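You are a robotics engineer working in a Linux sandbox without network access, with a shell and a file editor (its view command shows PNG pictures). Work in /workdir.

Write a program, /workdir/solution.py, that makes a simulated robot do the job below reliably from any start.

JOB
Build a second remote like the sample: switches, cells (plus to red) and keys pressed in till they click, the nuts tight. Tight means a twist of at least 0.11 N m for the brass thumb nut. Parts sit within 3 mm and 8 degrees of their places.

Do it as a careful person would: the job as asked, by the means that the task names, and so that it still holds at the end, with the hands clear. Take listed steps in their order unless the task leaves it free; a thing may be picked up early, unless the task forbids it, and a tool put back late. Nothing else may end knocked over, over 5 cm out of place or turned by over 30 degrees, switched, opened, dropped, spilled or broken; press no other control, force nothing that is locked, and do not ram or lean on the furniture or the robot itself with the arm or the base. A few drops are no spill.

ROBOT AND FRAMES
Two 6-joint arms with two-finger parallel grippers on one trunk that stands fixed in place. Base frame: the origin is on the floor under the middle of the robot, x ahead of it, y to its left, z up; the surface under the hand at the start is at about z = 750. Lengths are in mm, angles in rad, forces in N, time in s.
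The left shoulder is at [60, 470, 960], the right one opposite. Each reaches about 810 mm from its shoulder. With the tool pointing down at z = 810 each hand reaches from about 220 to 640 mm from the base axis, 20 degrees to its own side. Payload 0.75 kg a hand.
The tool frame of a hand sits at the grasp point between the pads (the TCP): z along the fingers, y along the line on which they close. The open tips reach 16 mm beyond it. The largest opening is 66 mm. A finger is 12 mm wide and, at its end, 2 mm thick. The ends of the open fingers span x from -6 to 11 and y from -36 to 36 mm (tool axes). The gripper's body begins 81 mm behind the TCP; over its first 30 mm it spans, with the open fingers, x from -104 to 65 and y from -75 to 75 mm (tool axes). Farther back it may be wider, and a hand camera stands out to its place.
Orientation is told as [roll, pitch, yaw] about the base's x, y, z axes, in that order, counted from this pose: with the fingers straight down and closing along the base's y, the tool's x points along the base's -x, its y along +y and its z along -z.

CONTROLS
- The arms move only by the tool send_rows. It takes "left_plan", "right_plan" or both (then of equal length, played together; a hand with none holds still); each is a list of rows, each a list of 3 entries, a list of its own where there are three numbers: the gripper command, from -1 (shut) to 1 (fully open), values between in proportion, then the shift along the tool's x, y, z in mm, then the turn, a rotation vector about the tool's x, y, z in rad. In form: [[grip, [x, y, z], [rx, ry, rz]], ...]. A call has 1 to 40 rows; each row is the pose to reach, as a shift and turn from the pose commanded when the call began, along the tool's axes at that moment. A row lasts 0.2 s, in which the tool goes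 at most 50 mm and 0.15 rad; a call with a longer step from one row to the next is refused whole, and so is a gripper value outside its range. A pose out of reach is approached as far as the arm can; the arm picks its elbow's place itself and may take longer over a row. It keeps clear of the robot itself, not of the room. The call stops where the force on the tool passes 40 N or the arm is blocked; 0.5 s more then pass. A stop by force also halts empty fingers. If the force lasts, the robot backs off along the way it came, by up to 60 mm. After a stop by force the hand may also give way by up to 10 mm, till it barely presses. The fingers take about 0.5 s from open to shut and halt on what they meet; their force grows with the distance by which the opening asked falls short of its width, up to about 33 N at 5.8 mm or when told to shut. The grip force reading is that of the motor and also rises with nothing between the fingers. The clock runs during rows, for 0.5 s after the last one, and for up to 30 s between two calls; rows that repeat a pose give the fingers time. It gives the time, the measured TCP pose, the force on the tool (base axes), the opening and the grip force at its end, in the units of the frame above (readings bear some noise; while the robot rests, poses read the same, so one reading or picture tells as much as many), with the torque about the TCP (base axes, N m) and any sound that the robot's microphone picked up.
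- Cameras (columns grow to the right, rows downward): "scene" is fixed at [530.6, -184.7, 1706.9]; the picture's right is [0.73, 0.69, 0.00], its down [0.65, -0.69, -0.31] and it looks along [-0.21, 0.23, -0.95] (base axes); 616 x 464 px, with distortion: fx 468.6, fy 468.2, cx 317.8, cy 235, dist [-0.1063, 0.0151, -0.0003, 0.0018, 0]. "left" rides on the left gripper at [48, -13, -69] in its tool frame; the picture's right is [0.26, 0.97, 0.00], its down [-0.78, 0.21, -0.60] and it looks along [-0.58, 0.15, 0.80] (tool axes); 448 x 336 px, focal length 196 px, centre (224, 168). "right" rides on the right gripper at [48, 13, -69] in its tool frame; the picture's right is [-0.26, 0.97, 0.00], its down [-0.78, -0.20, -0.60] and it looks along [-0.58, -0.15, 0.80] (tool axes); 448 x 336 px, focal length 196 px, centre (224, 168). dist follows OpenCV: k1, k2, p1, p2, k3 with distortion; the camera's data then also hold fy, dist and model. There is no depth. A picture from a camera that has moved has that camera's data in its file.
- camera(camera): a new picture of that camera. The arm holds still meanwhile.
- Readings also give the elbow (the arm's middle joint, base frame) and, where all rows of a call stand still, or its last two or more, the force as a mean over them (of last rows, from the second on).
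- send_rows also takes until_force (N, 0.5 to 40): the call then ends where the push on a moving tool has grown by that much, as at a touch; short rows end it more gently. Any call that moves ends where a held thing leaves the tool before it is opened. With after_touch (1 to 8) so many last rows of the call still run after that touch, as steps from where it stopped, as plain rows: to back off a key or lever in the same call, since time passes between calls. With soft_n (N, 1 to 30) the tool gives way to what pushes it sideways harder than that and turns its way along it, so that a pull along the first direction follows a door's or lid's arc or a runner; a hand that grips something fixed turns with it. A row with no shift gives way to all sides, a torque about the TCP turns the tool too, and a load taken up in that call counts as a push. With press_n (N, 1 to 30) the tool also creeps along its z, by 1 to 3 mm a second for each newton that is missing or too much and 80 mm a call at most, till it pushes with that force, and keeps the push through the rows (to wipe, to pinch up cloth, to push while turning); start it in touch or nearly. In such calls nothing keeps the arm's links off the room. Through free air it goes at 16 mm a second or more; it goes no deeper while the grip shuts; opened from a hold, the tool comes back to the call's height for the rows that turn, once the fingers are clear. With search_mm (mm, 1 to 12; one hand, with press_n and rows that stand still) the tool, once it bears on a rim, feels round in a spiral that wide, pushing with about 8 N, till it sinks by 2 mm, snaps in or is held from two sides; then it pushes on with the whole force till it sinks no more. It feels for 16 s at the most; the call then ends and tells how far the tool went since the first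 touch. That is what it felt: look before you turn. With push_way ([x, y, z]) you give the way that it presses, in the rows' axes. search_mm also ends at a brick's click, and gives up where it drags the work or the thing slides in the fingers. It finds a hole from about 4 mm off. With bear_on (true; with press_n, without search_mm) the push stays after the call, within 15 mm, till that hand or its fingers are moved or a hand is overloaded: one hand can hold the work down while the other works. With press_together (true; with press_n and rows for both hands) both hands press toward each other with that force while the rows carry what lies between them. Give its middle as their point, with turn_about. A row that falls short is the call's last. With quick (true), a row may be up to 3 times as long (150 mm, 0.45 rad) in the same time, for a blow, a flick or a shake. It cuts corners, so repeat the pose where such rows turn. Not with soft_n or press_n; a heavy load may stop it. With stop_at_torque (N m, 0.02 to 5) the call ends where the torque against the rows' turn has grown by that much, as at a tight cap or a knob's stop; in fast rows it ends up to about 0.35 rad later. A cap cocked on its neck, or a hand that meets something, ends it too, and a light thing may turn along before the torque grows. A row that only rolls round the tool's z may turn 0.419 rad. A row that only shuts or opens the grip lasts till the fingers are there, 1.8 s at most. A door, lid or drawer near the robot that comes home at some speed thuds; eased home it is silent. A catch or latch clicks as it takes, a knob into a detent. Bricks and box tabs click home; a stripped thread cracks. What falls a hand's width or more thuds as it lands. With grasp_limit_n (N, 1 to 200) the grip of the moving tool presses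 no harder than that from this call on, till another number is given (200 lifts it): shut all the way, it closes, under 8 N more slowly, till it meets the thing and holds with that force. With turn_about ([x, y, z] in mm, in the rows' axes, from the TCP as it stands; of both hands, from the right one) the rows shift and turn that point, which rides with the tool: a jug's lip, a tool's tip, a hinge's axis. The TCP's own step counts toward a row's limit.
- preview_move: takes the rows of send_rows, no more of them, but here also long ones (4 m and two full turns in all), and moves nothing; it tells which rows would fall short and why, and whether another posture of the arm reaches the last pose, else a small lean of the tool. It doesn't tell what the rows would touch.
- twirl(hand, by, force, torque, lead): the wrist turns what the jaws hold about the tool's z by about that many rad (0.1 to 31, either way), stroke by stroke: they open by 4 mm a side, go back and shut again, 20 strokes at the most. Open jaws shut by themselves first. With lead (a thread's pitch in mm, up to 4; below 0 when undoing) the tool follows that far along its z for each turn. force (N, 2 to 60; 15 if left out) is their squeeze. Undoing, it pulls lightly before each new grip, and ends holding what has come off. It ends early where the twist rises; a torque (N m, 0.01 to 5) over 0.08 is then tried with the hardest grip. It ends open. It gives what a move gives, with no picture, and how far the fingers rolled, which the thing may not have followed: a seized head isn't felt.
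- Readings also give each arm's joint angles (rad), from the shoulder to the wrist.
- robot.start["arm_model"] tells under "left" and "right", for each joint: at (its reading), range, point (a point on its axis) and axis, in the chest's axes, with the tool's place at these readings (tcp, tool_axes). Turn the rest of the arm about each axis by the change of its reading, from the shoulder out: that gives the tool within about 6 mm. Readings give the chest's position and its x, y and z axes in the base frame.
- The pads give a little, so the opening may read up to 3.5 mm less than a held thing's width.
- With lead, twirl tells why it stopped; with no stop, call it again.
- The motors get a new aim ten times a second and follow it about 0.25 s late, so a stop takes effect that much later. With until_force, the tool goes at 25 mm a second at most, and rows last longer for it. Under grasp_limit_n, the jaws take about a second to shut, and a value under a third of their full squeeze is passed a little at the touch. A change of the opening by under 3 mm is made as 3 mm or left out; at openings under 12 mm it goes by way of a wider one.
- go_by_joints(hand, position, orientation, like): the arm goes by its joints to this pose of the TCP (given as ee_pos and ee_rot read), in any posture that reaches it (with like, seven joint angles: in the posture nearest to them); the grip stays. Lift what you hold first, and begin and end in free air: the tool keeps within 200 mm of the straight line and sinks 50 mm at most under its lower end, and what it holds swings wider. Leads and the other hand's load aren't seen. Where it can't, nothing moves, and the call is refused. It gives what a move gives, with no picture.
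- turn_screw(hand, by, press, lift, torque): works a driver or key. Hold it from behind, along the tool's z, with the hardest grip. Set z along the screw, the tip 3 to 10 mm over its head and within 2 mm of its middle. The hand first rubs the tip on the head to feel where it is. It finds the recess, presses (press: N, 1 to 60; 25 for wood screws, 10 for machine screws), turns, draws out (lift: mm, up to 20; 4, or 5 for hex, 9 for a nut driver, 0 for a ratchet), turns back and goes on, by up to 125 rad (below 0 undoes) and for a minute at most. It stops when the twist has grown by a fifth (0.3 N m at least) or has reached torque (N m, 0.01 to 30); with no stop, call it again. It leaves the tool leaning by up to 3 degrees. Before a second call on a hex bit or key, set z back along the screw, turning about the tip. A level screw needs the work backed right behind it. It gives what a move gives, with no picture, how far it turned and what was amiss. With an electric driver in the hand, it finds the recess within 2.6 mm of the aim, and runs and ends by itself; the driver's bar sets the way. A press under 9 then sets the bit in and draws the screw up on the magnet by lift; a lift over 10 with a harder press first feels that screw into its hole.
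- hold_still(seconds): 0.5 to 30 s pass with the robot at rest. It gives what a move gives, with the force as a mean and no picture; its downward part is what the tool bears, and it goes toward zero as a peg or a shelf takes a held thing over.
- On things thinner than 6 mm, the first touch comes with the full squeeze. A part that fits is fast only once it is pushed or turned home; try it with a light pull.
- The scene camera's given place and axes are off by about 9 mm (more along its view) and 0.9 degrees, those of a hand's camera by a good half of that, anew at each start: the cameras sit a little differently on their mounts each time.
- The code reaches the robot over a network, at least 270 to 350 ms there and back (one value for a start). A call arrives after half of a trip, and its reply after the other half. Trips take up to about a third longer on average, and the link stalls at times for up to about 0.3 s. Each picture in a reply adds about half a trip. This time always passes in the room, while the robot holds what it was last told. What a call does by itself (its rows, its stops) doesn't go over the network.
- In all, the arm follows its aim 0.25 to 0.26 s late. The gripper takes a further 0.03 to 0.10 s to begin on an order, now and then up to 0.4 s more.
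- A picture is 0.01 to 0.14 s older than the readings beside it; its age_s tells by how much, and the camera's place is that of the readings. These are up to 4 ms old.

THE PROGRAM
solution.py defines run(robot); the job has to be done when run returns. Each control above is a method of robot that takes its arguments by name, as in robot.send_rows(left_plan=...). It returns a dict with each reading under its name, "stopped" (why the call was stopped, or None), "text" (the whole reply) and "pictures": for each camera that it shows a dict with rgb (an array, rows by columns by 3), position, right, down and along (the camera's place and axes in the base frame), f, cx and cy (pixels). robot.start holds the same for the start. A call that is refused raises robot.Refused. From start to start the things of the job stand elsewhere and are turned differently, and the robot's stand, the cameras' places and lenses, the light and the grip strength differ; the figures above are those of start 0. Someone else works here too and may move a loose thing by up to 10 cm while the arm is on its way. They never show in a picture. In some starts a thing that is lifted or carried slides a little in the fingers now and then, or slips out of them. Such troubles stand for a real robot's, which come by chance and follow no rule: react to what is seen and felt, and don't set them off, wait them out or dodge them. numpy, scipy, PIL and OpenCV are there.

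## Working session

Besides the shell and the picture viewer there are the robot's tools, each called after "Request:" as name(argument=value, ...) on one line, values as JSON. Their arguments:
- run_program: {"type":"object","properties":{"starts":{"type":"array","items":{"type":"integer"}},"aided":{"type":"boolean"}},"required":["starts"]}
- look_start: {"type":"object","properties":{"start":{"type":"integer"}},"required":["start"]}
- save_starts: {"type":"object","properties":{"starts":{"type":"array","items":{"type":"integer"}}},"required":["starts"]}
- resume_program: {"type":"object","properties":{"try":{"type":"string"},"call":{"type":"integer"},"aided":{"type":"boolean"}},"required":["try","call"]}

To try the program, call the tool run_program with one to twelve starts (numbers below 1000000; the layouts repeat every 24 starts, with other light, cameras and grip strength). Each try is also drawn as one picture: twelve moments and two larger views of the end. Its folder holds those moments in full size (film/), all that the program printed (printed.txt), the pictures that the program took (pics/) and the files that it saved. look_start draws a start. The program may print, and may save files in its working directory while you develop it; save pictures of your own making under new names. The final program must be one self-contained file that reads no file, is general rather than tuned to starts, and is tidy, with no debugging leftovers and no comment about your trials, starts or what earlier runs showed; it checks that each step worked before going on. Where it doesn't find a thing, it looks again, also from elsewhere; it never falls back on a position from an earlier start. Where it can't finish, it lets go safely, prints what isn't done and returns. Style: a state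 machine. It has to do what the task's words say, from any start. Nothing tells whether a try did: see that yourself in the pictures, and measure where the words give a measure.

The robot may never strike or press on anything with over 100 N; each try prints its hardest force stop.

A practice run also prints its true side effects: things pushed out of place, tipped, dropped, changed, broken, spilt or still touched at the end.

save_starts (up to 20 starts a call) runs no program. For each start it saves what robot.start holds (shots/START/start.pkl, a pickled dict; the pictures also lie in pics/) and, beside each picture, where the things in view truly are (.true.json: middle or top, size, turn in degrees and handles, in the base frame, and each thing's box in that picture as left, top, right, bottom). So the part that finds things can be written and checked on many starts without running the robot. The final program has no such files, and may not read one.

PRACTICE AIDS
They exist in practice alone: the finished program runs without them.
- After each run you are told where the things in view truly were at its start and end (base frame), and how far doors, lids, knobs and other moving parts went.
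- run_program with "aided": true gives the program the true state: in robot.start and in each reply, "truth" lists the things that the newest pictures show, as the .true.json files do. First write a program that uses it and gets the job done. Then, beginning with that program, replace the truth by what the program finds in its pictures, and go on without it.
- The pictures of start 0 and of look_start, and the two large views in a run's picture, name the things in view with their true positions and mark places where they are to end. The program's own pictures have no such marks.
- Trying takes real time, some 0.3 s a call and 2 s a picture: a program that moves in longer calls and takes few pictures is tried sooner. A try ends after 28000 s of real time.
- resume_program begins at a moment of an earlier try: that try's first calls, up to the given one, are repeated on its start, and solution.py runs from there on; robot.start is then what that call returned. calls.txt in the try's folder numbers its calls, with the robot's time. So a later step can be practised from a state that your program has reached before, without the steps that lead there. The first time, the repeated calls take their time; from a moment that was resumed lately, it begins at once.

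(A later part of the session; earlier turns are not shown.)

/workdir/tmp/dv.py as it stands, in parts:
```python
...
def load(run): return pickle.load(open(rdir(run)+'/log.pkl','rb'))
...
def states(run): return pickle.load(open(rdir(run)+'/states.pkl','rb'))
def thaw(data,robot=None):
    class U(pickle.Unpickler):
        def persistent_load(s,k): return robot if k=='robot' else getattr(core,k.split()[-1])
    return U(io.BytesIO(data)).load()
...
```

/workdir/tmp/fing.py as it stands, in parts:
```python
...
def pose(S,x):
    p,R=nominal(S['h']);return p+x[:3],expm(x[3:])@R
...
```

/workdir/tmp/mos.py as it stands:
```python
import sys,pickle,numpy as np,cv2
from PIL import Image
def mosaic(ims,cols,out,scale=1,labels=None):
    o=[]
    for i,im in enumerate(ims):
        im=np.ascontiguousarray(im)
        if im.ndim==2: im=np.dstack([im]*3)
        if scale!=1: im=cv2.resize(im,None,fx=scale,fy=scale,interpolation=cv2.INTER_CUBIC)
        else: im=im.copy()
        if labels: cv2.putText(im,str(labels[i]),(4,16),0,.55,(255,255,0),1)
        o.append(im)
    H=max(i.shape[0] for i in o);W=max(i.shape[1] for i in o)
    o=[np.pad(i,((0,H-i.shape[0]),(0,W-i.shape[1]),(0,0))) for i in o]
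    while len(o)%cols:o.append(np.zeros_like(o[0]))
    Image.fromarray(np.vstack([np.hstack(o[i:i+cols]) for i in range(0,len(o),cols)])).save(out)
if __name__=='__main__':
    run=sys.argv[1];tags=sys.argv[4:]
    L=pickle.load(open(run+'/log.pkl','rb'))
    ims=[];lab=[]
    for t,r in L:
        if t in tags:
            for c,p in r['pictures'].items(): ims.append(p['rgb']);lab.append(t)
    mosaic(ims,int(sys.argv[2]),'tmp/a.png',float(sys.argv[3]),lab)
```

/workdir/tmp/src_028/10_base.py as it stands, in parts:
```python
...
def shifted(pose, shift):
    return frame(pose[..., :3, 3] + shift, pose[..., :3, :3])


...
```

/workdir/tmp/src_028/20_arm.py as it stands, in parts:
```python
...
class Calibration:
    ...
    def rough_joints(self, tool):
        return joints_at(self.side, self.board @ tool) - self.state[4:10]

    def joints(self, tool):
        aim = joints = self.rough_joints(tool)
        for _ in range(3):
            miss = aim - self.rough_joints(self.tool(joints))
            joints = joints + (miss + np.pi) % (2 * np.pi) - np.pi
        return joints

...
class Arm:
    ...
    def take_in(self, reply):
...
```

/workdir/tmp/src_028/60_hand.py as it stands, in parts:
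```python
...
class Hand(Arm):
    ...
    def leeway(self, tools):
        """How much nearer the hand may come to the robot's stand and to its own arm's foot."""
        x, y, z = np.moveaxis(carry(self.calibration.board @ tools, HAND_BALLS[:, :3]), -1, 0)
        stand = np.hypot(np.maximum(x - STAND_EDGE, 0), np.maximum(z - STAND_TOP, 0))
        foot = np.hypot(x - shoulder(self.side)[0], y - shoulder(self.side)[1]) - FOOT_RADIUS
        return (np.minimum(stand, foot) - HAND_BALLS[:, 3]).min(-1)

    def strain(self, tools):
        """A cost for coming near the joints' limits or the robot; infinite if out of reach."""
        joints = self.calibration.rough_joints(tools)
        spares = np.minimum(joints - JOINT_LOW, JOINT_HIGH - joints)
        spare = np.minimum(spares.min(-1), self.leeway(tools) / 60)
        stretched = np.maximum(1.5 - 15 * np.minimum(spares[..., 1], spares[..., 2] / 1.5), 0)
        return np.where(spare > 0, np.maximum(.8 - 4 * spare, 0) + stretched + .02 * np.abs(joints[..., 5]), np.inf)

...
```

```bash
cd /workdir && cat src/40_board.py
```

```text
# ---------------------------------------------------------------------------- the board and the case

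BOARD = np.array([105.5, 420.])                 # half the board's width and length
SHEET = np.array([104.2, 418.7])                # the same for the light sheet on it
TABLE = -9.                                     # the table's top
GRID_X = -83.8 + 19.72 * np.arange(10)
GRID_Y = np.array([-397.9, -378.3, -358.8, -338.7, -319.1, -298.5, -278.7, -259.1, -238.9, -219.4, -199.6,
                   -179.0, -159.4, -139.3, -119.8, -100.1, -79.4, -59.7, -40.0, -20.1, -.4, 20.3, 40.0, 59.5,
                   79.6, 99.3, 119.8, 139.8, 159.4, 179.4, 198.9, 218.6, 239.5, 259.2, 278.9, 298.6, 318.3,
                   339.3, 358.9, 378.3, 398.2])


def with_normals(*groups):
    return (np.vstack([points for points, _ in groups]),
            np.vstack([np.tile(normal, (len(points), 1)) for points, normal in groups]))


GRID_POINTS, GRID_NORMALS = with_normals((box(GRID_X, np.arange(-395, 400, 10), [0]), X),
                                         (box(np.arange(-90, 100, 10), GRID_Y, [0]), Y))
RIM_POINTS, RIM_NORMALS = with_normals(
    *[(box([side * SHEET[0]], np.linspace(-416, 416, 140), [0]), side * X) for side in (-1, 1)],
    *[(box(np.linspace(-102, 102, 52), [side * SHEET[1]], [0]), side * Y) for side in (-1, 1)])

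# The case, in its own frame: the cell holders lie on its -x side, with their red ends toward -y.
CASE_BASE = box((-55, 55), (-91.9, 91.9), (3.4, 8))
CASE_LABELS = [(box((-45, -33), (y - 2, y + 2), [23.3]), colour)
               for y, colour in [(62.6, "blue"), (5.25, "red"), (-5.25, "blue"), (-62.6, "red")]]
CASE_WALLS = [box((x - 1.85, x + 1.85), (y - 23, y + 23), (12.8, 15.4)) for x in (-48, -30) for y in (-34, 34)]
HOLDER_X, HOLDER_Y = -39., (34., -34.)
PLATE_X, POST_Y = 16., (77., -77.)
SOCKET_X, SOCKET_Y = (32.75, -.75), (51., 17., -17., -51.)
CASE_FLOOR, SOCKET_RIM, POST_TOP, STUD_TOP = 9.5, 15.4, 28.5, 44.5


def push_doubt(shift):
    return np.diag([shift, shift, shift / 100]) ** 2


class Case:
    """Where a case stands, and the covariance of its x, y and turn."""

    def __init__(self, pose):
        self.pose, self.first_pose, self.doubt = pose, pose, np.zeros((3, 3))
        self.lost = False                       # whether a picture has shown that it stands there no more
        self.solids = [CASE_BASE]               # its pale green pieces; the plate joins them
        self.unsettle(1)

    def unsettle(self, shift):
        """Allows for its having been pushed about that far."""
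        self.doubt = self.doubt + push_doubt(shift)

    def lies_under(self, place, margin):
        return (np.abs(carry(inverse(self.pose), [place])[0, :2]) < CASE_BASE.max(0)[:2] + margin).all()

    def swing(self, pivot, turn):
        """Allows for its having been turned about a place, by about that angle."""
        step = turn * np.r_[np.cross(Z, self.pose[:3, 3] - pivot)[:2], 1]
        self.pose, self.doubt = level_stepped(self.pose, step), self.doubt + np.outer(step, step)


def hues(colours):
    """For white-balanced colours: red less green and green less blue, as shares of the brightest."""
    return -np.diff(colours, axis=-1) / (colours.max(-1, keepdims=True) + .02)


def is_colour(colours, name):
    known = {"grey": (0, 0), "wood": (.08, .17), "pale green": (-.14, .2), "orange": (.3, .17), "brass": (.27, .52),
             "blue": (-.16, -.47), "red": (.6, .03), "green": (-.48, .38)}
    nearest = np.linalg.norm(hues(colours)[..., None, :] - np.array(list(known.values())), axis=-1).argmin(-1)
    dark = (colours.max(-1) < .55) & (nearest <= 2) | (colours.max(-1) < .25)
    return dark if name == "black" else (nearest == list(known).index(name)) & ~dark


def colour_share(views, points, colour):
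    """How much of what the views show at these points has this colour."""
    shown = [view.sample(view.rgb / view.white, pixels)[view.shows(pixels)]
             for view in views for pixels in [view.project(points)]]
    return is_colour(np.vstack(shown), colour).mean() if sum(map(len, shown)) else 0.


def label_share(views, case, farthest=330):
    """How much of a case's labels the views show in their colours; not a number if they cannot tell."""
    shown = []
    for view, (label, colour) in itertools.product(views, CASE_LABELS):
        points = carry(case, label.mean(0) + box((-4, 4), (-1, 0, 1), [0]))
        way, pixels = view.position - points[0], view.project(points)
        if np.linalg.norm(way) < min(farthest, 1.8 * way[2]):
            matches, colours = view.sample(view.layer(colour), pixels) > .3, view.sample(view.rgb, pixels) / view.white
            hidden = is_colour(colours, "orange") | is_colour(colours, "brass") | is_colour(colours, "black")
            shown += list(matches[view.shows(pixels) & (matches | ~hidden)])
    return np.mean(shown) if len(shown) >= 12 else np.nan


def oblong_pattern(half, cell):
    """Weights that favour a filled oblong with nothing like it round about."""
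    inner = np.full(np.int32(half * 2 / cell) - 8, .15, np.float32)
    return np.pad(np.pad(inner, 4, constant_values=1), 4, constant_values=-1.3)


def locate_board(picture):
    """The board's middle and turn in the base frame, from the scene camera."""
    view = View(picture, picture_pose(picture))
    red, green, blue = np.moveaxis(view.rgb + 10, -1, 0)
    pale = np.clip(blue / np.percentile(blue, 97), 0, 1) * np.clip(blue / red, 0, 1) ** 2
    cell, height, best = 4., 750 - TABLE, (-np.inf, None)
    across, along = np.meshgrid(np.arange(-450, 450, cell), np.arange(-900, 900, cell), indexing="ij")
    pattern = oblong_pattern(BOARD, cell)
    for turn in np.radians(np.arange(-20, 21)):
        board = frame([400, 120, height], spin(turn * Z))
        pixels = view.project(carry(board, np.stack([across, along, 0 * along], -1)))
        level = (view.sample(pale, pixels) - .45) * view.shows(pixels)
        _, score, _, (column, row) = cv2.minMaxLoc(cv2.filter2D(np.clip(level, -.2, .2), -1, pattern))
        if score > best[0]:
            middle = carry(board, [[across[row, column], along[row, column], 0]])[0]
            best = score, np.r_[middle, turn]
    if best[0] < 250:
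        raise Setback("the scene camera does not show the board")
    return best[1]


def balance(view):
    """Takes the board's colour in this picture for white."""
    pixels = view.project(GRID_POINTS)
    colours = view.sample(view.rgb, pixels[view.shows(pixels)])
    colours = colours[(colours[:, 2] > .8 * colours[:, :2].max(1)) & (colours[:, 2] > 70)]
    if len(colours) > 20:
        view.white = np.median(colours[colours[:, 2] >= np.percentile(colours[:, 2], 40)], 0)
        view.layers.clear()
    return len(colours) > 20


def board_marks(view, pivot, doubt):
    """Rows of slopes, offset and weight for the grid lines and the rim that a picture shows."""
    rows = []
    for points, outward, is_grid in ((GRID_POINTS, GRID_NORMALS, True), (RIM_POINTS, RIM_NORMALS, False)):
        seen = view.shows(view.project(points)) & ((points - view.position) @ view.pose[:3, 2] > 30)
        points, outward = points[seen], outward[seen]
        pixels, normals, scale = view.normals(points, np.cross(outward, Z), outward)
        slopes = -view.slopes(points, normals, pivot)
        reach = np.clip(3 * np.sqrt((slopes @ doubt * slopes).sum(1)), 2, 60)
        use = (scale > .45) & (reach < 9 * scale) if is_grid else scale > .25
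        if not use.any():
            continue
        points, pixels, normals, slopes, reach = (a[use] for a in (points, pixels, normals, slopes, reach))
        length = 3 * np.linalg.norm(view.project(points + np.cross(outward[use], Z)) - pixels, axis=1)
        at = view.profiles("shade" if is_grid else "light", pixels, normals, int(reach.max() + 1), length)
        if is_grid:
            dip = (at(-5) + at(5)) / 2 - at(0)
            response = dip / .02 * (np.abs(at(-5) - at(5)) < .05) * (at(0) > -.7) * (dip < .15)
        else:
            tint = view.profiles("yellow", pixels, normals, int(reach.max() + 1), length)(-7)
            response = (at(-2) - at(2)) / .35 * (at(-7) > .75) * (at(7) < .65 * at(-7)) * (np.abs(tint) < .12)
        offsets, heights = view.peaks(response, pixels, normals, reach)
        rows.append(np.c_[slopes, offsets, np.minimum(heights, 1.5) * (.5 if is_grid else .25)][heights > .3])
    return np.vstack(rows + [np.zeros((0, 8))])


def case_marks(view, case, solids, pivot, margin):
    """The same for the case's outline, labels and holder walls, with the slopes for its own step."""
    rows = []
    pieces = [(solid, "pale green", 3.) for solid in solids] + [(*label, 1.5) for label in CASE_LABELS]
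    for piece, layer, spacing in pieces + [(wall, "not green", 4.) for wall in CASE_WALLS]:
        corners = carry(case, piece)
        if ((corners - view.position) @ view.pose[:3, 2]).min() < 15:
            continue
        points, normals = view.outline(corners, spacing)
        pixels = view.project(points)
        use = view.shows(pixels) & (np.linalg.norm(points - view.position, axis=1) < 320)
        for other in solids:
            if layer == "pale green" and other is not piece:
                use &= view.sample(np.uint8(hull_mask(view.project(carry(case, other)), view.free.shape)), pixels) == 0
        points, pixels, normals = points[use], pixels[use], normals[use]
        reach = np.clip(margin * view.focal[0] / ((points - view.position) @ view.pose[:3, 2]), 2, 36)
        at = view.profiles(layer, pixels, normals, int(reach.max(initial=0) + 1))
        offsets, heights = view.peaks(at(-2) - at(2), pixels, normals, reach)
        rows.append(np.c_[-view.slopes(points, normals, pivot), view.slopes(points, normals, case[:3, 3])[:, [0, 1, 5]],
                          offsets, .5 * np.minimum(heights, .6)][heights > .2])
    return np.vstack(rows + [np.zeros((0, 11))])


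def place_camera(view, mount, tool, doubt, case, push=0.):
    """Fits the tool's pose, and the case's place with it, to a picture; the case may have had a push.

    Returns the step from the expected tool pose and that of the case (x, y, turn) as one
    vector, its covariance, and how many marks agree on the board and on the case.
    """
    prior = block_diag(doubt, case.doubt + push_doubt(push) if case else np.eye(3))
    total, covariance, agreeing = np.zeros(9), prior, (0, 0)
    for _ in range(8):
        pose = stepped(tool, total[:6])
        view.pose = pose @ mount
        rows = np.insert(board_marks(view, pose[:3, 3], covariance[:6, :6]), [6] * 3, 0, 1)
        if case:
            margin = 2 * np.sqrt(np.diag(covariance)[[0, 1, 6, 7]].sum())
            stand = level_stepped(case.pose, total[6:])
            rows = np.vstack([rows, case_marks(view, stand, case.solids, pose[:3, 3], margin)])
        if len(rows) < 12:
            break
        widest = max(1.5 * np.percentile(np.abs(rows[:, 9]), 85), 1.)
        step, fitted = robust_solve(rows[:, :9], rows[:, 9], rows[:, 10], prior, -total,
                                    np.geomspace(widest, max(.4, widest / 8), 6))
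        total = total + step
        fits, on_case = np.abs(rows[:, 9] - rows[:, :9] @ step) < .6, rows[:, 6:9].any(1)
        agreeing = (fits & ~on_case).sum(), (fits & on_case).sum()
        settled = np.abs(rows[:, :9] @ step).max() < .4
        covariance = 4 * fitted + (0 if settled else .12) * covariance
        if settled:
            break
    return total, np.linalg.inv(np.linalg.inv(covariance) + np.linalg.inv(prior)), agreeing


def level_stepped(pose, step):
    return stepped(pose, np.r_[step[:2], 0, 0, 0, step[2]])
```

```bash
cd /workdir && cat tmp/sh.py; cat tmp/h48.py; cd tmp; python3 h48.py 028_start298 578; cd ..; python3 tmp/sh.py 028_start298 2 2 571 581
```

```text
# sh.py RUN k cols a b [crop] [nodraw] : looks between calls a and b
from dv import *
L=load(sys.argv[1]);k=float(sys.argv[2]);cols=int(sys.argv[3]);a,b=int(sys.argv[4]),int(sys.argv[5]);ims=[];lab=[]
opt=sys.argv[6:];tags=[o for o in opt if o not in('nodraw',) and not o.isdigit()];cr=[int(o) for o in opt if o.isdigit()]
for v in looks(L,lambda d:a<=d['n']<=b and (not tags or d['tag'] in tags)):
    im=big(v,k,.75);d=v.d
    P=d['part'] and (v.tool@d['held'] if d['held'] is not None else d['part'][2])
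    if 'nodraw' not in opt:
        if d['case'] is not None: draw_case(im,v,d['case'],k)
        if d['part']: draw_shape(im,v,SHAPES[d['part'][0]],P,k)
    if cr and d['part']: im=crop(im,v.project(P[:3,3]),k,cr[0],cr[-1])
    ims.append(im);lab.append(f"{d['n']} {d['tag']} {d['hand'][0]} {d['marks'][0]} {d['marks'][1]}")
mosaic(ims,cols,'tmp/a.png',labels=lab)
from dv import *
run=sys.argv[1];L=load(run);S=states(run)
i=next(i for i,s in enumerate(S) if s[1]=='survey' and s[0]>=int(sys.argv[2]));j=thaw(S[i][2]);V=looks(L,lambda d:S[i][0]<d['n']<=S[i+1][0] and d['tag']=='survey');b=j.bench
for c in(b.case,b.sample): print(c.pose[:2,3],c.lost,label_share(V,c.pose),[(v.d['n'],round(float(label_share([v],c.pose)),2)) for v in V])
[6.23 4.82] True 0.061068702290076333 [(584, 0.06), (586, 0.04), (588, nan), (590, nan), (592, 0.08), (594, nan), (596, nan), (598, nan), (600, nan), (602, nan), (604, nan), (606, 0.05), (608, 0.08), (610, nan), (612, 0.08), (614, nan), (616, nan), (618, nan), (621, nan), (623, nan), (626, nan), (628, nan), (630, nan), (632, nan), (634, nan), (636, nan), (638, nan), (641, nan), (643, nan)]
[ 11.14 321.67] False 0.9795918367346939 [(584, nan), (586, nan), (588, nan), (590, nan), (592, nan), (594, 0.92), (596, 1.0), (598, 1.0), (600, 1.0), (602, 0.95), (604, nan), (606, nan), (608, nan), (610, nan), (612, nan), (614, nan), (616, 1.0), (618, nan), (621, nan), (623, 1.0), (626, nan), (628, nan), (630, nan), (632, nan), (634, nan), (636, nan), (638, nan), (641, nan), (643, nan)]
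```

```bash
cd /workdir && python3 tmp/sh.py 028_start298 1.3 3 541 581
```

```text
(no output)
```

View /workdir/tmp/a.png

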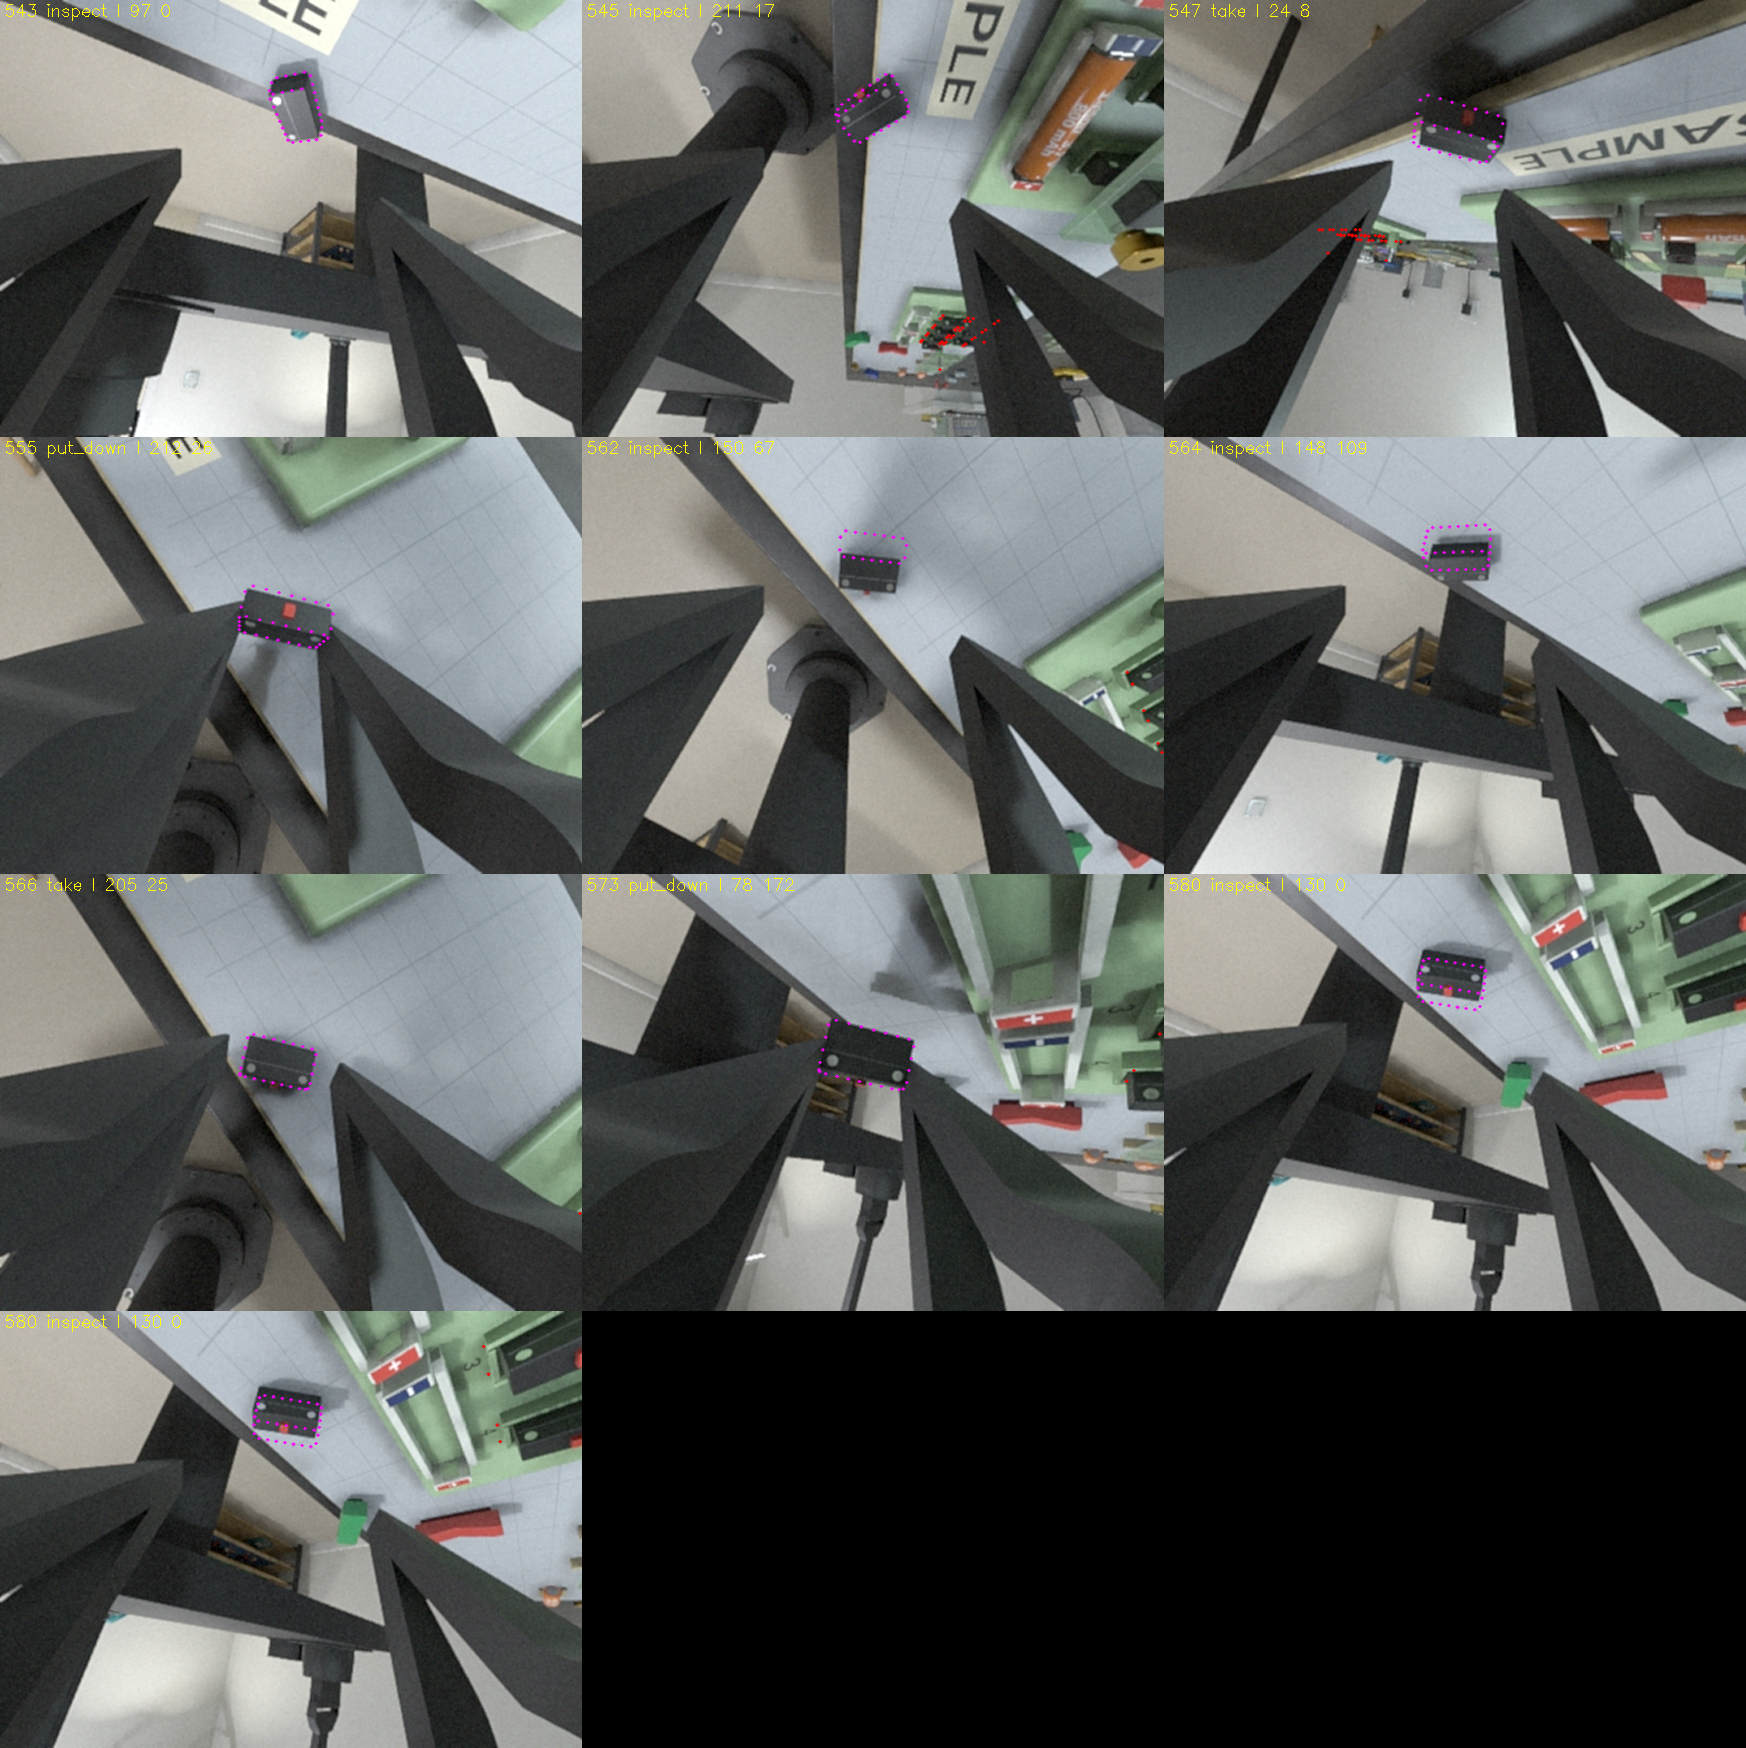

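```bash
cd /workdir && python3 tmp/sh.py 028_start298 1.3 4 1002 1146 take put_down inspect 420 330
```

```text
(no output)
```

View /workdir/tmp/a.png

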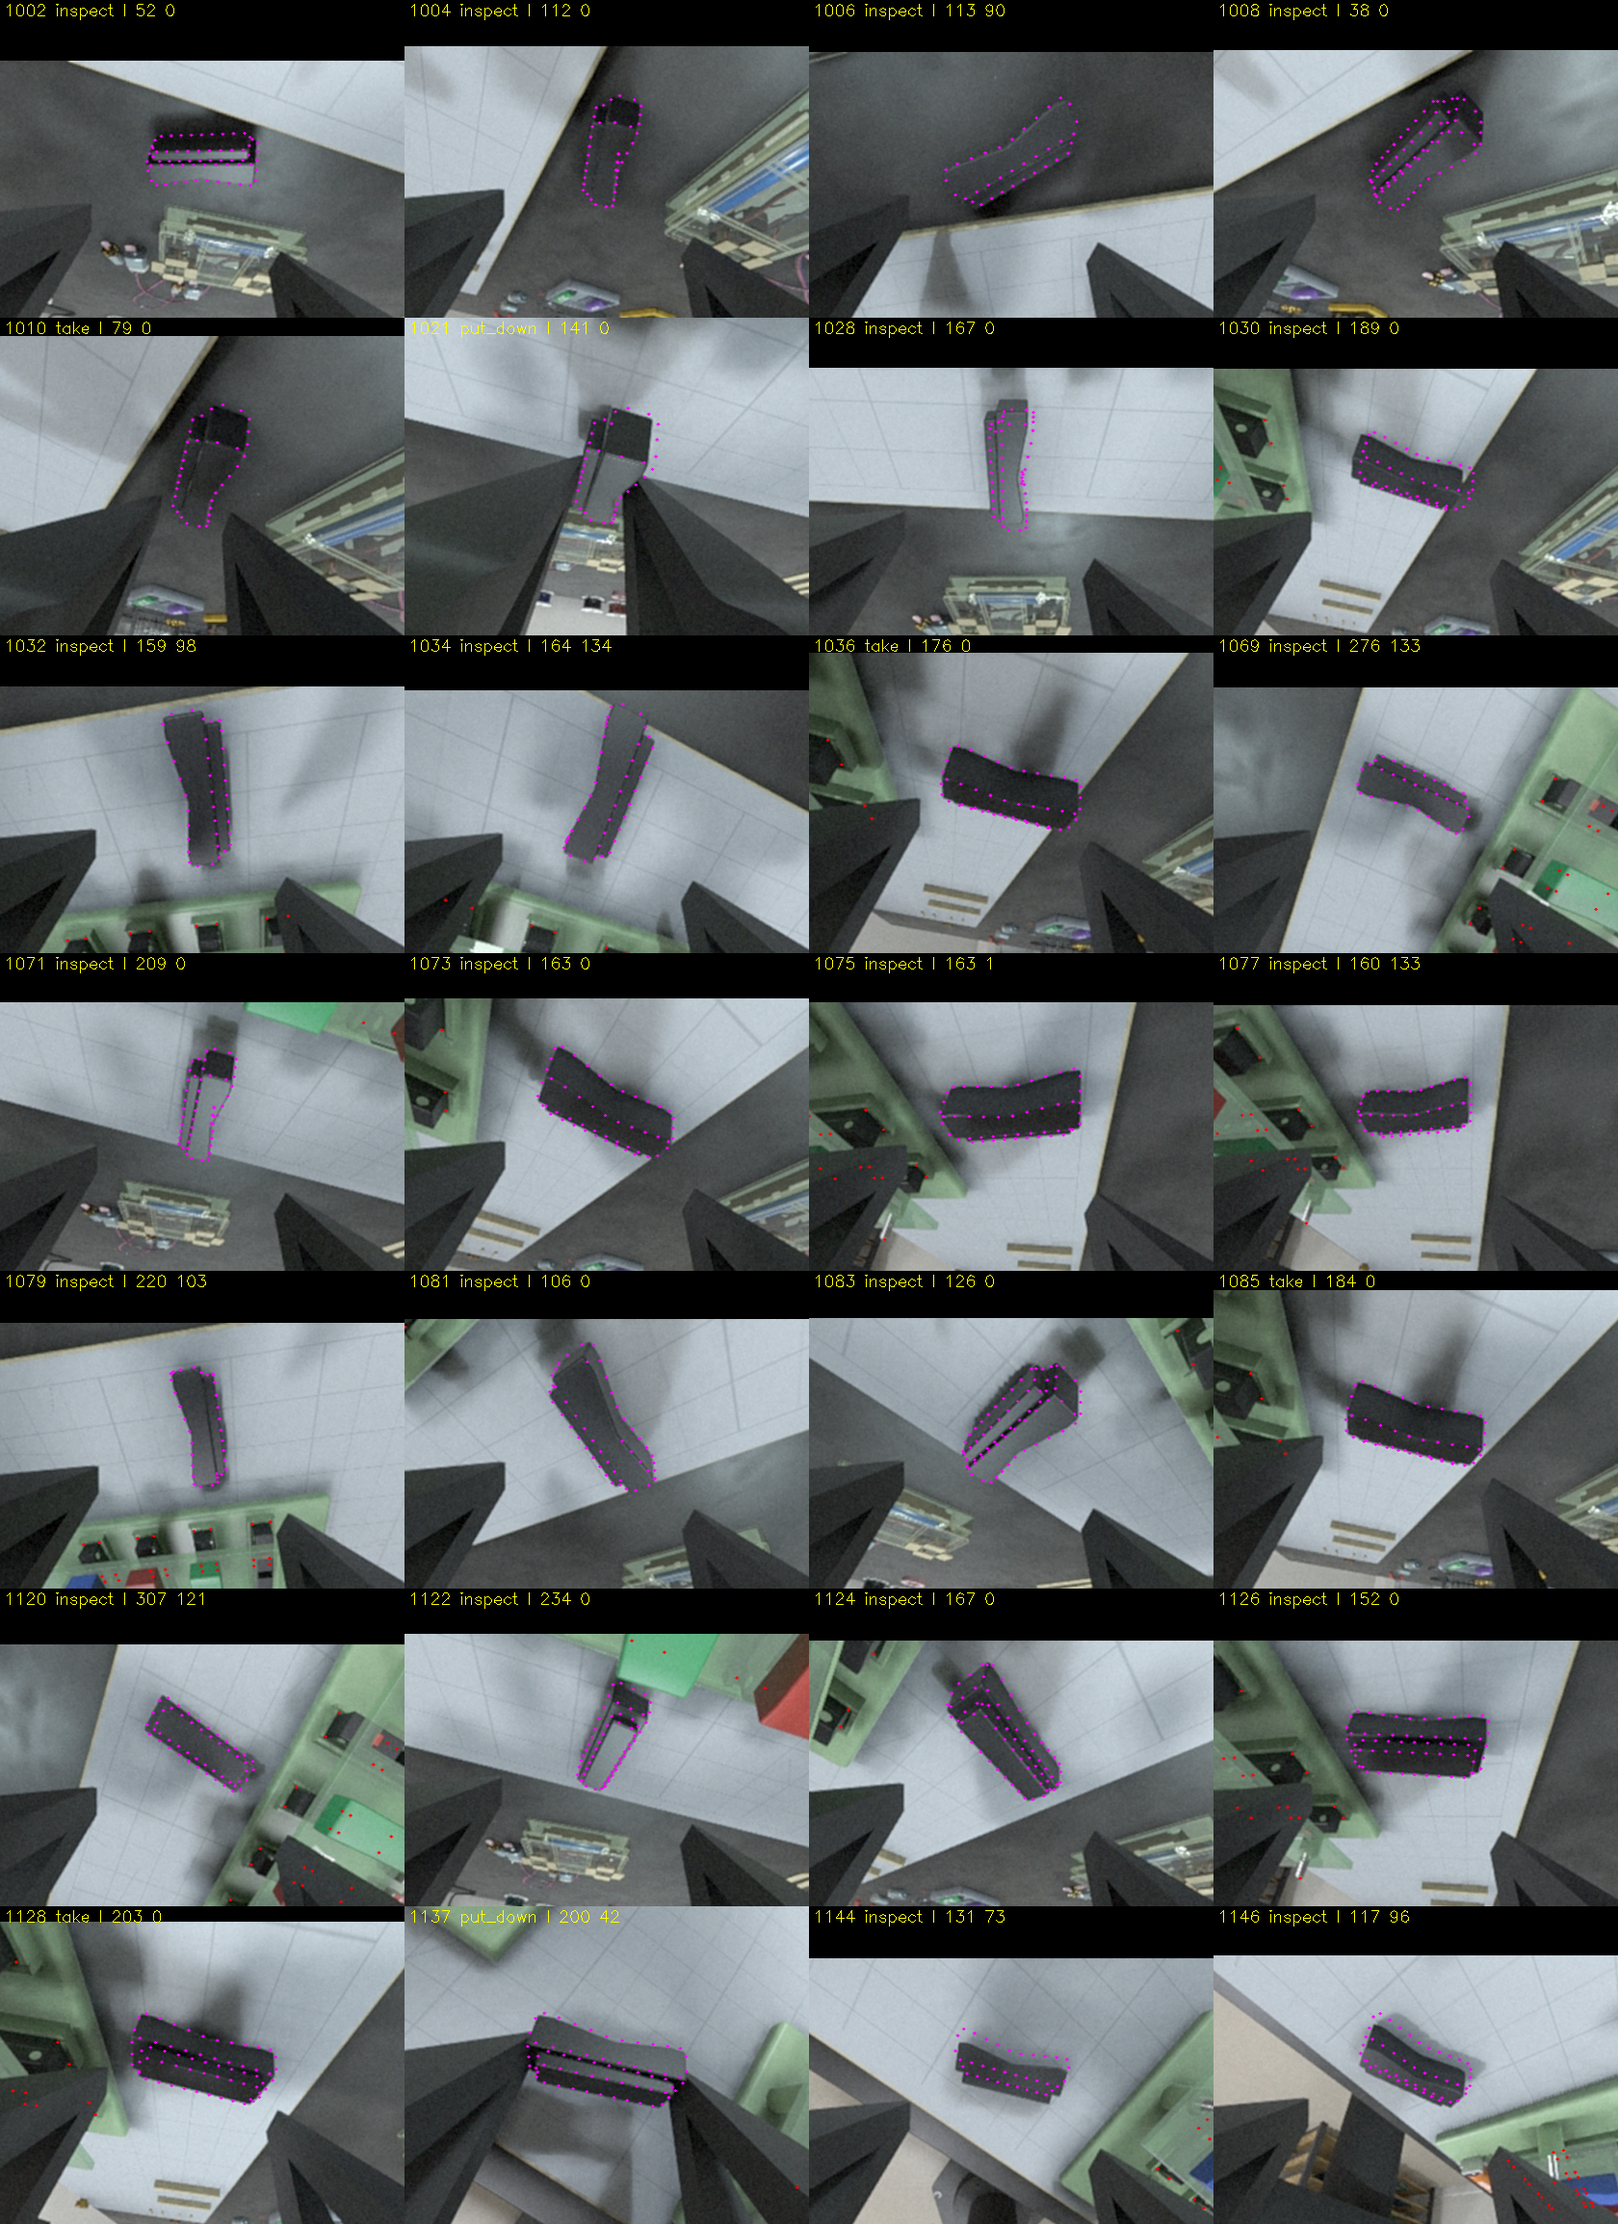

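```bash
cd /workdir && cat tmp/calls.py; python3 tmp/calls.py 028_start298 1034 1052; python3 tmp/calls.py 028_start298 1083 1101
```

```text
from dv import *
# calls.py RUN a b : replies of calls a..b
L=load(sys.argv[1]);n=0;a,b=int(sys.argv[2]),int(sys.argv[3]);S=states(sys.argv[1])
j=thaw([s for s in S if s[0]<=a][-1][2]);h=j.hand;k=h.name
for e in L[1:]:
    if e[0]=='note':
        if a<=n<=b and e[1] in('state','setback'): print('   ',e[2])
        continue
    n+=1
    if a<=n<=b and e[0]!='camera':
        r=e[2];k=next((x[:-5] for x in e[1] if x.endswith('_plan')),k);h=j.hands[k=='right'];h.take_in(r);rows=e[1].get(k+'_plan',[])
        print(n,k[0],len(rows),'tip',carry(h.tool,[TIP])[0],'open %.1f grip %.0f'%(h.opening,r[k+'_grasp_force']),'asked',rows and round((rows[-1][0]+1)*33,1),'F',h.force,'tw %.2f'%h.twist,r.get('heard',''),r['stopped'] or '')
    (1034, 'take')
1035 l 23 tip [77.2   2.69 27.2 ] open 58.9 grip 0 asked 59.0 F [-3.3  1.9 -2.1] tw 0.01  
1037 l 35 tip [73.63  1.21 41.96] open 58.9 grip 0 asked 59.0 F [-15.3   6.9   3.1] tw -0.03  
1038 l 32 tip [73.08  1.66 44.29] open 58.9 grip 0 asked 59.0 F [-6.   1.9  4.6] tw 0.00  
1039 l 32 tip [70.85  2.34 42.65] open 58.9 grip 0 asked 59.0 F [-7.   3.1  3.3] tw 0.00  
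1040 l 31 tip [70.27  3.15 47.95] open 58.9 grip 0 asked 59.0 F [-16.3   8.2   3.8] tw -0.03  
1041 l 31 tip [63.92  5.69 35.36] open 58.9 grip 0 asked 59.0 F [-3.9  1.4  4. ] tw -0.02  
1042 l 31 tip [61.42  7.12 30.5 ] open 58.9 grip 0 asked 59.0 F [-3.1  0.8  3.1] tw 0.02  
1043 l 31 tip [61.86  7.11 34.16] open 58.9 grip 0 asked 59.0 F [-10.1   4.5   2.9] tw 0.02  
1044 l 31 tip [58.75  8.16 30.03] open 58.9 grip 0 asked 59.0 F [-4.   2.2  3.1] tw -0.04  
1045 l 31 tip [56.77  8.83 27.58] open 58.9 grip 0 asked 59.0 F [-2.   0.   4.6] tw -0.04  
1046 l 30 tip [55.03 10.96 26.25] open 58.9 grip 0 asked 59.0 F [-13.4   6.9   4.6] tw -0.03  
1047 l 30 tip [55.12 10.87 26.35] open 58.9 grip 0 asked 59.0 F [-7.7  4.1  4. ] tw -0.03  
1048 l 30 tip [53.59 11.05 27.31] open 58.9 grip 0 asked 59.0 F [-6.2  1.8  3.7] tw -0.01  
1049 l 30 tip [49.3  11.74 21.86] open 58.9 grip 0 asked 59.0 F [-4.5  2.6  3.1] tw 0.02  
1050 l 30 tip [47.37 12.53 18.65] open 58.5 grip 0 asked 59.0 F [-7.3  3.2  6.9] tw -0.05  
    take: the fingers do not get down round the part
    (1050, 'recover')
1051 l 1 tip [47.37 12.53 18.75] open 58.7 grip 0 asked 59.0 F [-6.26  3.13  6.47] tw -0.04  
1052 l 8 tip [41.29 16.37 19.86] open 58.7 grip 0 asked 59.0 F [ 7.7 -2.4  2.5] tw -0.03  
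    (1052, 'survey')
    (1083, 'take')
1084 l 30 tip [67.29 -0.33 28.31] open 58.7 grip 0 asked 59.0 F [-0.1 -0.3 -1.1] tw -0.02  
1086 l 35 tip [62.56 -1.41 38.19] open 58.7 grip 0 asked 59.0 F [-13.4   6.8   3. ] tw -0.03  
1087 l 31 tip [61.46 -1.17 39.89] open 58.7 grip 0 asked 59.0 F [-13.9   8.    5. ] tw -0.00  
1088 l 31 tip [60.12 -0.62 39.62] open 58.7 grip 0 asked 59.0 F [-4.4  1.7  3.8] tw -0.01  
1089 l 31 tip [57.16  0.2  35.01] open 58.7 grip 0 asked 59.0 F [-12.    5.9   4. ] tw 0.00  
1090 l 31 tip [57.24  0.15 38.31] open 58.7 grip 0 asked 59.0 F [-14.6   7.3   2.9] tw -0.01  
1091 l 31 tip [56.43  1.1  40.05] open 58.7 grip 0 asked 59.0 F [-16.9   8.    4.4] tw -0.03  
1092 l 30 tip [52.14  2.86 30.43] open 58.3 grip 0 asked 59.0 F [-0.4  1.4  5.3] tw 0.01  
1093 l 30 tip [52.12  2.87 30.71] open 58.5 grip 0 asked 59.0 F [-2.2  0.7  5. ] tw 0.01  
1094 l 30 tip [49.81  4.71 32.55] open 58.7 grip 0 asked 59.0 F [-15.6   7.5   4.8] tw -0.01  
1095 l 30 tip [48.9   4.96 30.09] open 58.0 grip 0 asked 59.0 F [ 2.4  0.1 10.3] tw -0.12  
1096 l 30 tip [48.16  5.83 30.19] open 58.3 grip 0 asked 59.0 F [-9.9  5.1  7.1] tw -0.07  
1097 l 30 tip [48.02  6.63 30.32] open 58.5 grip 0 asked 59.0 F [-7.1  4.7  7.4] tw -0.06  
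1098 l 30 tip [48.21  9.89 28.96] open 57.4 grip 0 asked 59.0 F [ 3.5  3.4 14.2] tw -0.09  
1099 l 29 tip [42.07  8.38 24.53] open 58.7 grip 0 asked 59.0 F [-2.9  2.1  3.9] tw 0.01  
    take: the fingers do not get down round the part
    (1099, 'recover')
1100 l 1 tip [40.44  9.06 21.72] open 58.7 grip 0 asked 59.0 F [-1.93  1.24  2.83] tw 0.01  
1101 l 8 tip [33.62 12.06 21.  ] open 58.3 grip 0 asked 59.0 F [ 5.  -1.3  3.4] tw 0.01  
    (1101, 'survey')
```

```bash
cd /workdir/tmp && cat > h52.py <<'E'
from dv import *
run=sys.argv[1];a,b=int(sys.argv[2]),int(sys.argv[3]);L=load(run);S=states(run)
j=thaw([s for s in S if s[0]<=a][-1][2]);h=j.hand
np.set_printoptions(precision=2,suppress=True,linewidth=200)
if j.plan:
    t=j.part.pose@j.plan.grip
    for up in(0,7,20): 
        tt=shifted(t,up*Z);print(up,'rough',h.calibration.rough_joints(tt),'fine',h.calibration.joints(tt),'strain',h.strain(tt),'leeway',h.leeway(tt))
print('offs',h.calibration.state[4:10])
n=0
for e in L[1:]:
    if e[0]=='note': continue
    n+=1
    if a<=n<=b and e[0]!='camera':
        r=e[2];k=h.name;rows=e[1][k+'_plan'];h.take_in(r);print(n,h.joints,r[k+'_joint angles'] if k+'_joint angles' in r else '')
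        if n<=a+3:
            for row in rows[::3]: print('     ',np.array(row[1]),np.array(row[2]))
            print(r['text'][:400])
E
python3 h52.py 028_start298 1034 1040
```

```text
0 rough [ 0.52  0.95  1.07  0.53  0.88 -1.31] fine [ 0.52  0.95  1.07  0.53  0.88 -1.31] strain 0.026267707337509886 leeway 296.9959597798062
7 rough [ 0.52  0.94  1.07  0.52  0.89 -1.3 ] fine [ 0.52  0.94  1.07  0.52  0.89 -1.3 ] strain 0.026097058050790323 leeway 297.6087161485736
20 rough [ 0.52  0.91  1.07  0.51  0.91 -1.29] fine [ 0.52  0.92  1.06  0.51  0.91 -1.29] strain 0.025775202559547596 leeway 299.1111830972859
offs [-0.06  0.   -0.01  0.04  0.05 -0.03]
1035 [ 0.52  0.92  1.06  0.51  0.92 -1.29] [0.517, 0.922, 0.0, 1.058, 0.51, 0.918, -1.286]
      [ 13.03   4.51 -33.67] [-0.02  0.02 -0.01]
      [ 17.62  -0.34 -48.03] [-0.03 -0.02 -0.09]
      [ 20.03  -5.24 -45.69] [-0.09 -0.15 -0.43]
      [ 25.22  -8.48 -43.07] [-0.14 -0.28 -0.77]
      [ 31.11 -12.23 -33.03] [-0.16 -0.43 -1.12]
      [ 32.47 -18.86  -8.71] [-0.14 -0.57 -1.43]
      [ 30.4  -20.81   8.28] [-0.14 -0.6  -1.51]
      [ 24.97 -21.79  23.92] [-0.14 -0.6  -1.51]
t: 2345.2
left_ee_pos: [549.2, 102.8, 799.3]
left_ee_rot: [0.044, -0.499, -1.548]
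left_ft_force: [-3.3, 1.9, -2.1]
left_ft_torque: [-0.09, -0.09, 0.05]
left_grip_width: 58.9
left_grasp_force: 0.1
left_joint angles: [0.517, 0.922, 0.0, 1.058, 0.51, 0.918, -1.286]
left_elbow: [299.1, 334.0, 1094.1]
right_ee_pos: [385.0, -470.7, 1102.8]
right_ee_rot: [-0.003, 0.005, -0.002]
right_ft_force: [0.1, -1.1
1037 [ 0.47  1.18  0.52  0.58  1.42 -1.05] [0.468, 1.185, 0.0, 0.52, 0.583, 1.421, -1.051]
      [10.64 -1.56 12.65] [ 0.1   0.01 -0.07]
      [13.48 -6.11 18.87] [ 0.36  0.01 -0.23]
      [ 29.59 -43.81  12.83] [ 0.61  0.02 -0.39]
      [ 39.43 -76.84   4.77] [ 0.87  0.03 -0.54]
      [  43.61 -102.38   -4.87] [ 1.13  0.04 -0.7 ]
      [  43.38 -118.47  -14.68] [ 1.39  0.05 -0.86]
      [  38.49 -126.27  -21.68] [ 1.65  0.07 -1.01]
      [  33.51 -121.14  -24.37] [ 1.9   0.07 -1.18]
      [  30.04 -108.15  -21.47] [ 2.16  0.08 -1.34]
      [ 27.87 -89.01 -10.22] [ 2.42  0.1  -1.49]
      [ 26.87 -66.32   9.85] [-2.67 -0.11  1.65]
      [ 26.7  -58.38  18.41] [-2.59 -0.11  1.59]
t: 2347.9
left_ee_pos: [551.3, 100.1, 809.8]
left_ee_rot: [-0.321, -0.489, -1.351]
left_ft_force: [-15.3, 6.9, 3.1]
left_ft_torque: [0.0, -0.12, 0.04]
left_grip_width: 58.9
left_grasp_force: 0.1
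left_joint angles: [0.468, 1.185, 0.0, 0.52, 0.583, 1.421, -1.051]
left_elbow: [328.2, 335.0, 1017.9]
left hand out of reach, approached as far as the arm can: row 4 (row 4: joint 2 at its end (1 is at the
1038 [ 0.47  1.19  0.51  0.59  1.43 -1.04] [0.466, 1.187, 0.0, 0.511, 0.588, 1.431, -1.044]
1039 [ 0.46  1.18  0.53  0.6   1.43 -1.04] [0.464, 1.189, 0.0, 0.52, 0.597, 1.435, -1.038]
1040 [ 0.46  1.18  0.51  0.6   1.45 -1.03] [0.461, 1.185, 0.0, 0.51, 0.6, 1.452, -1.03]
```

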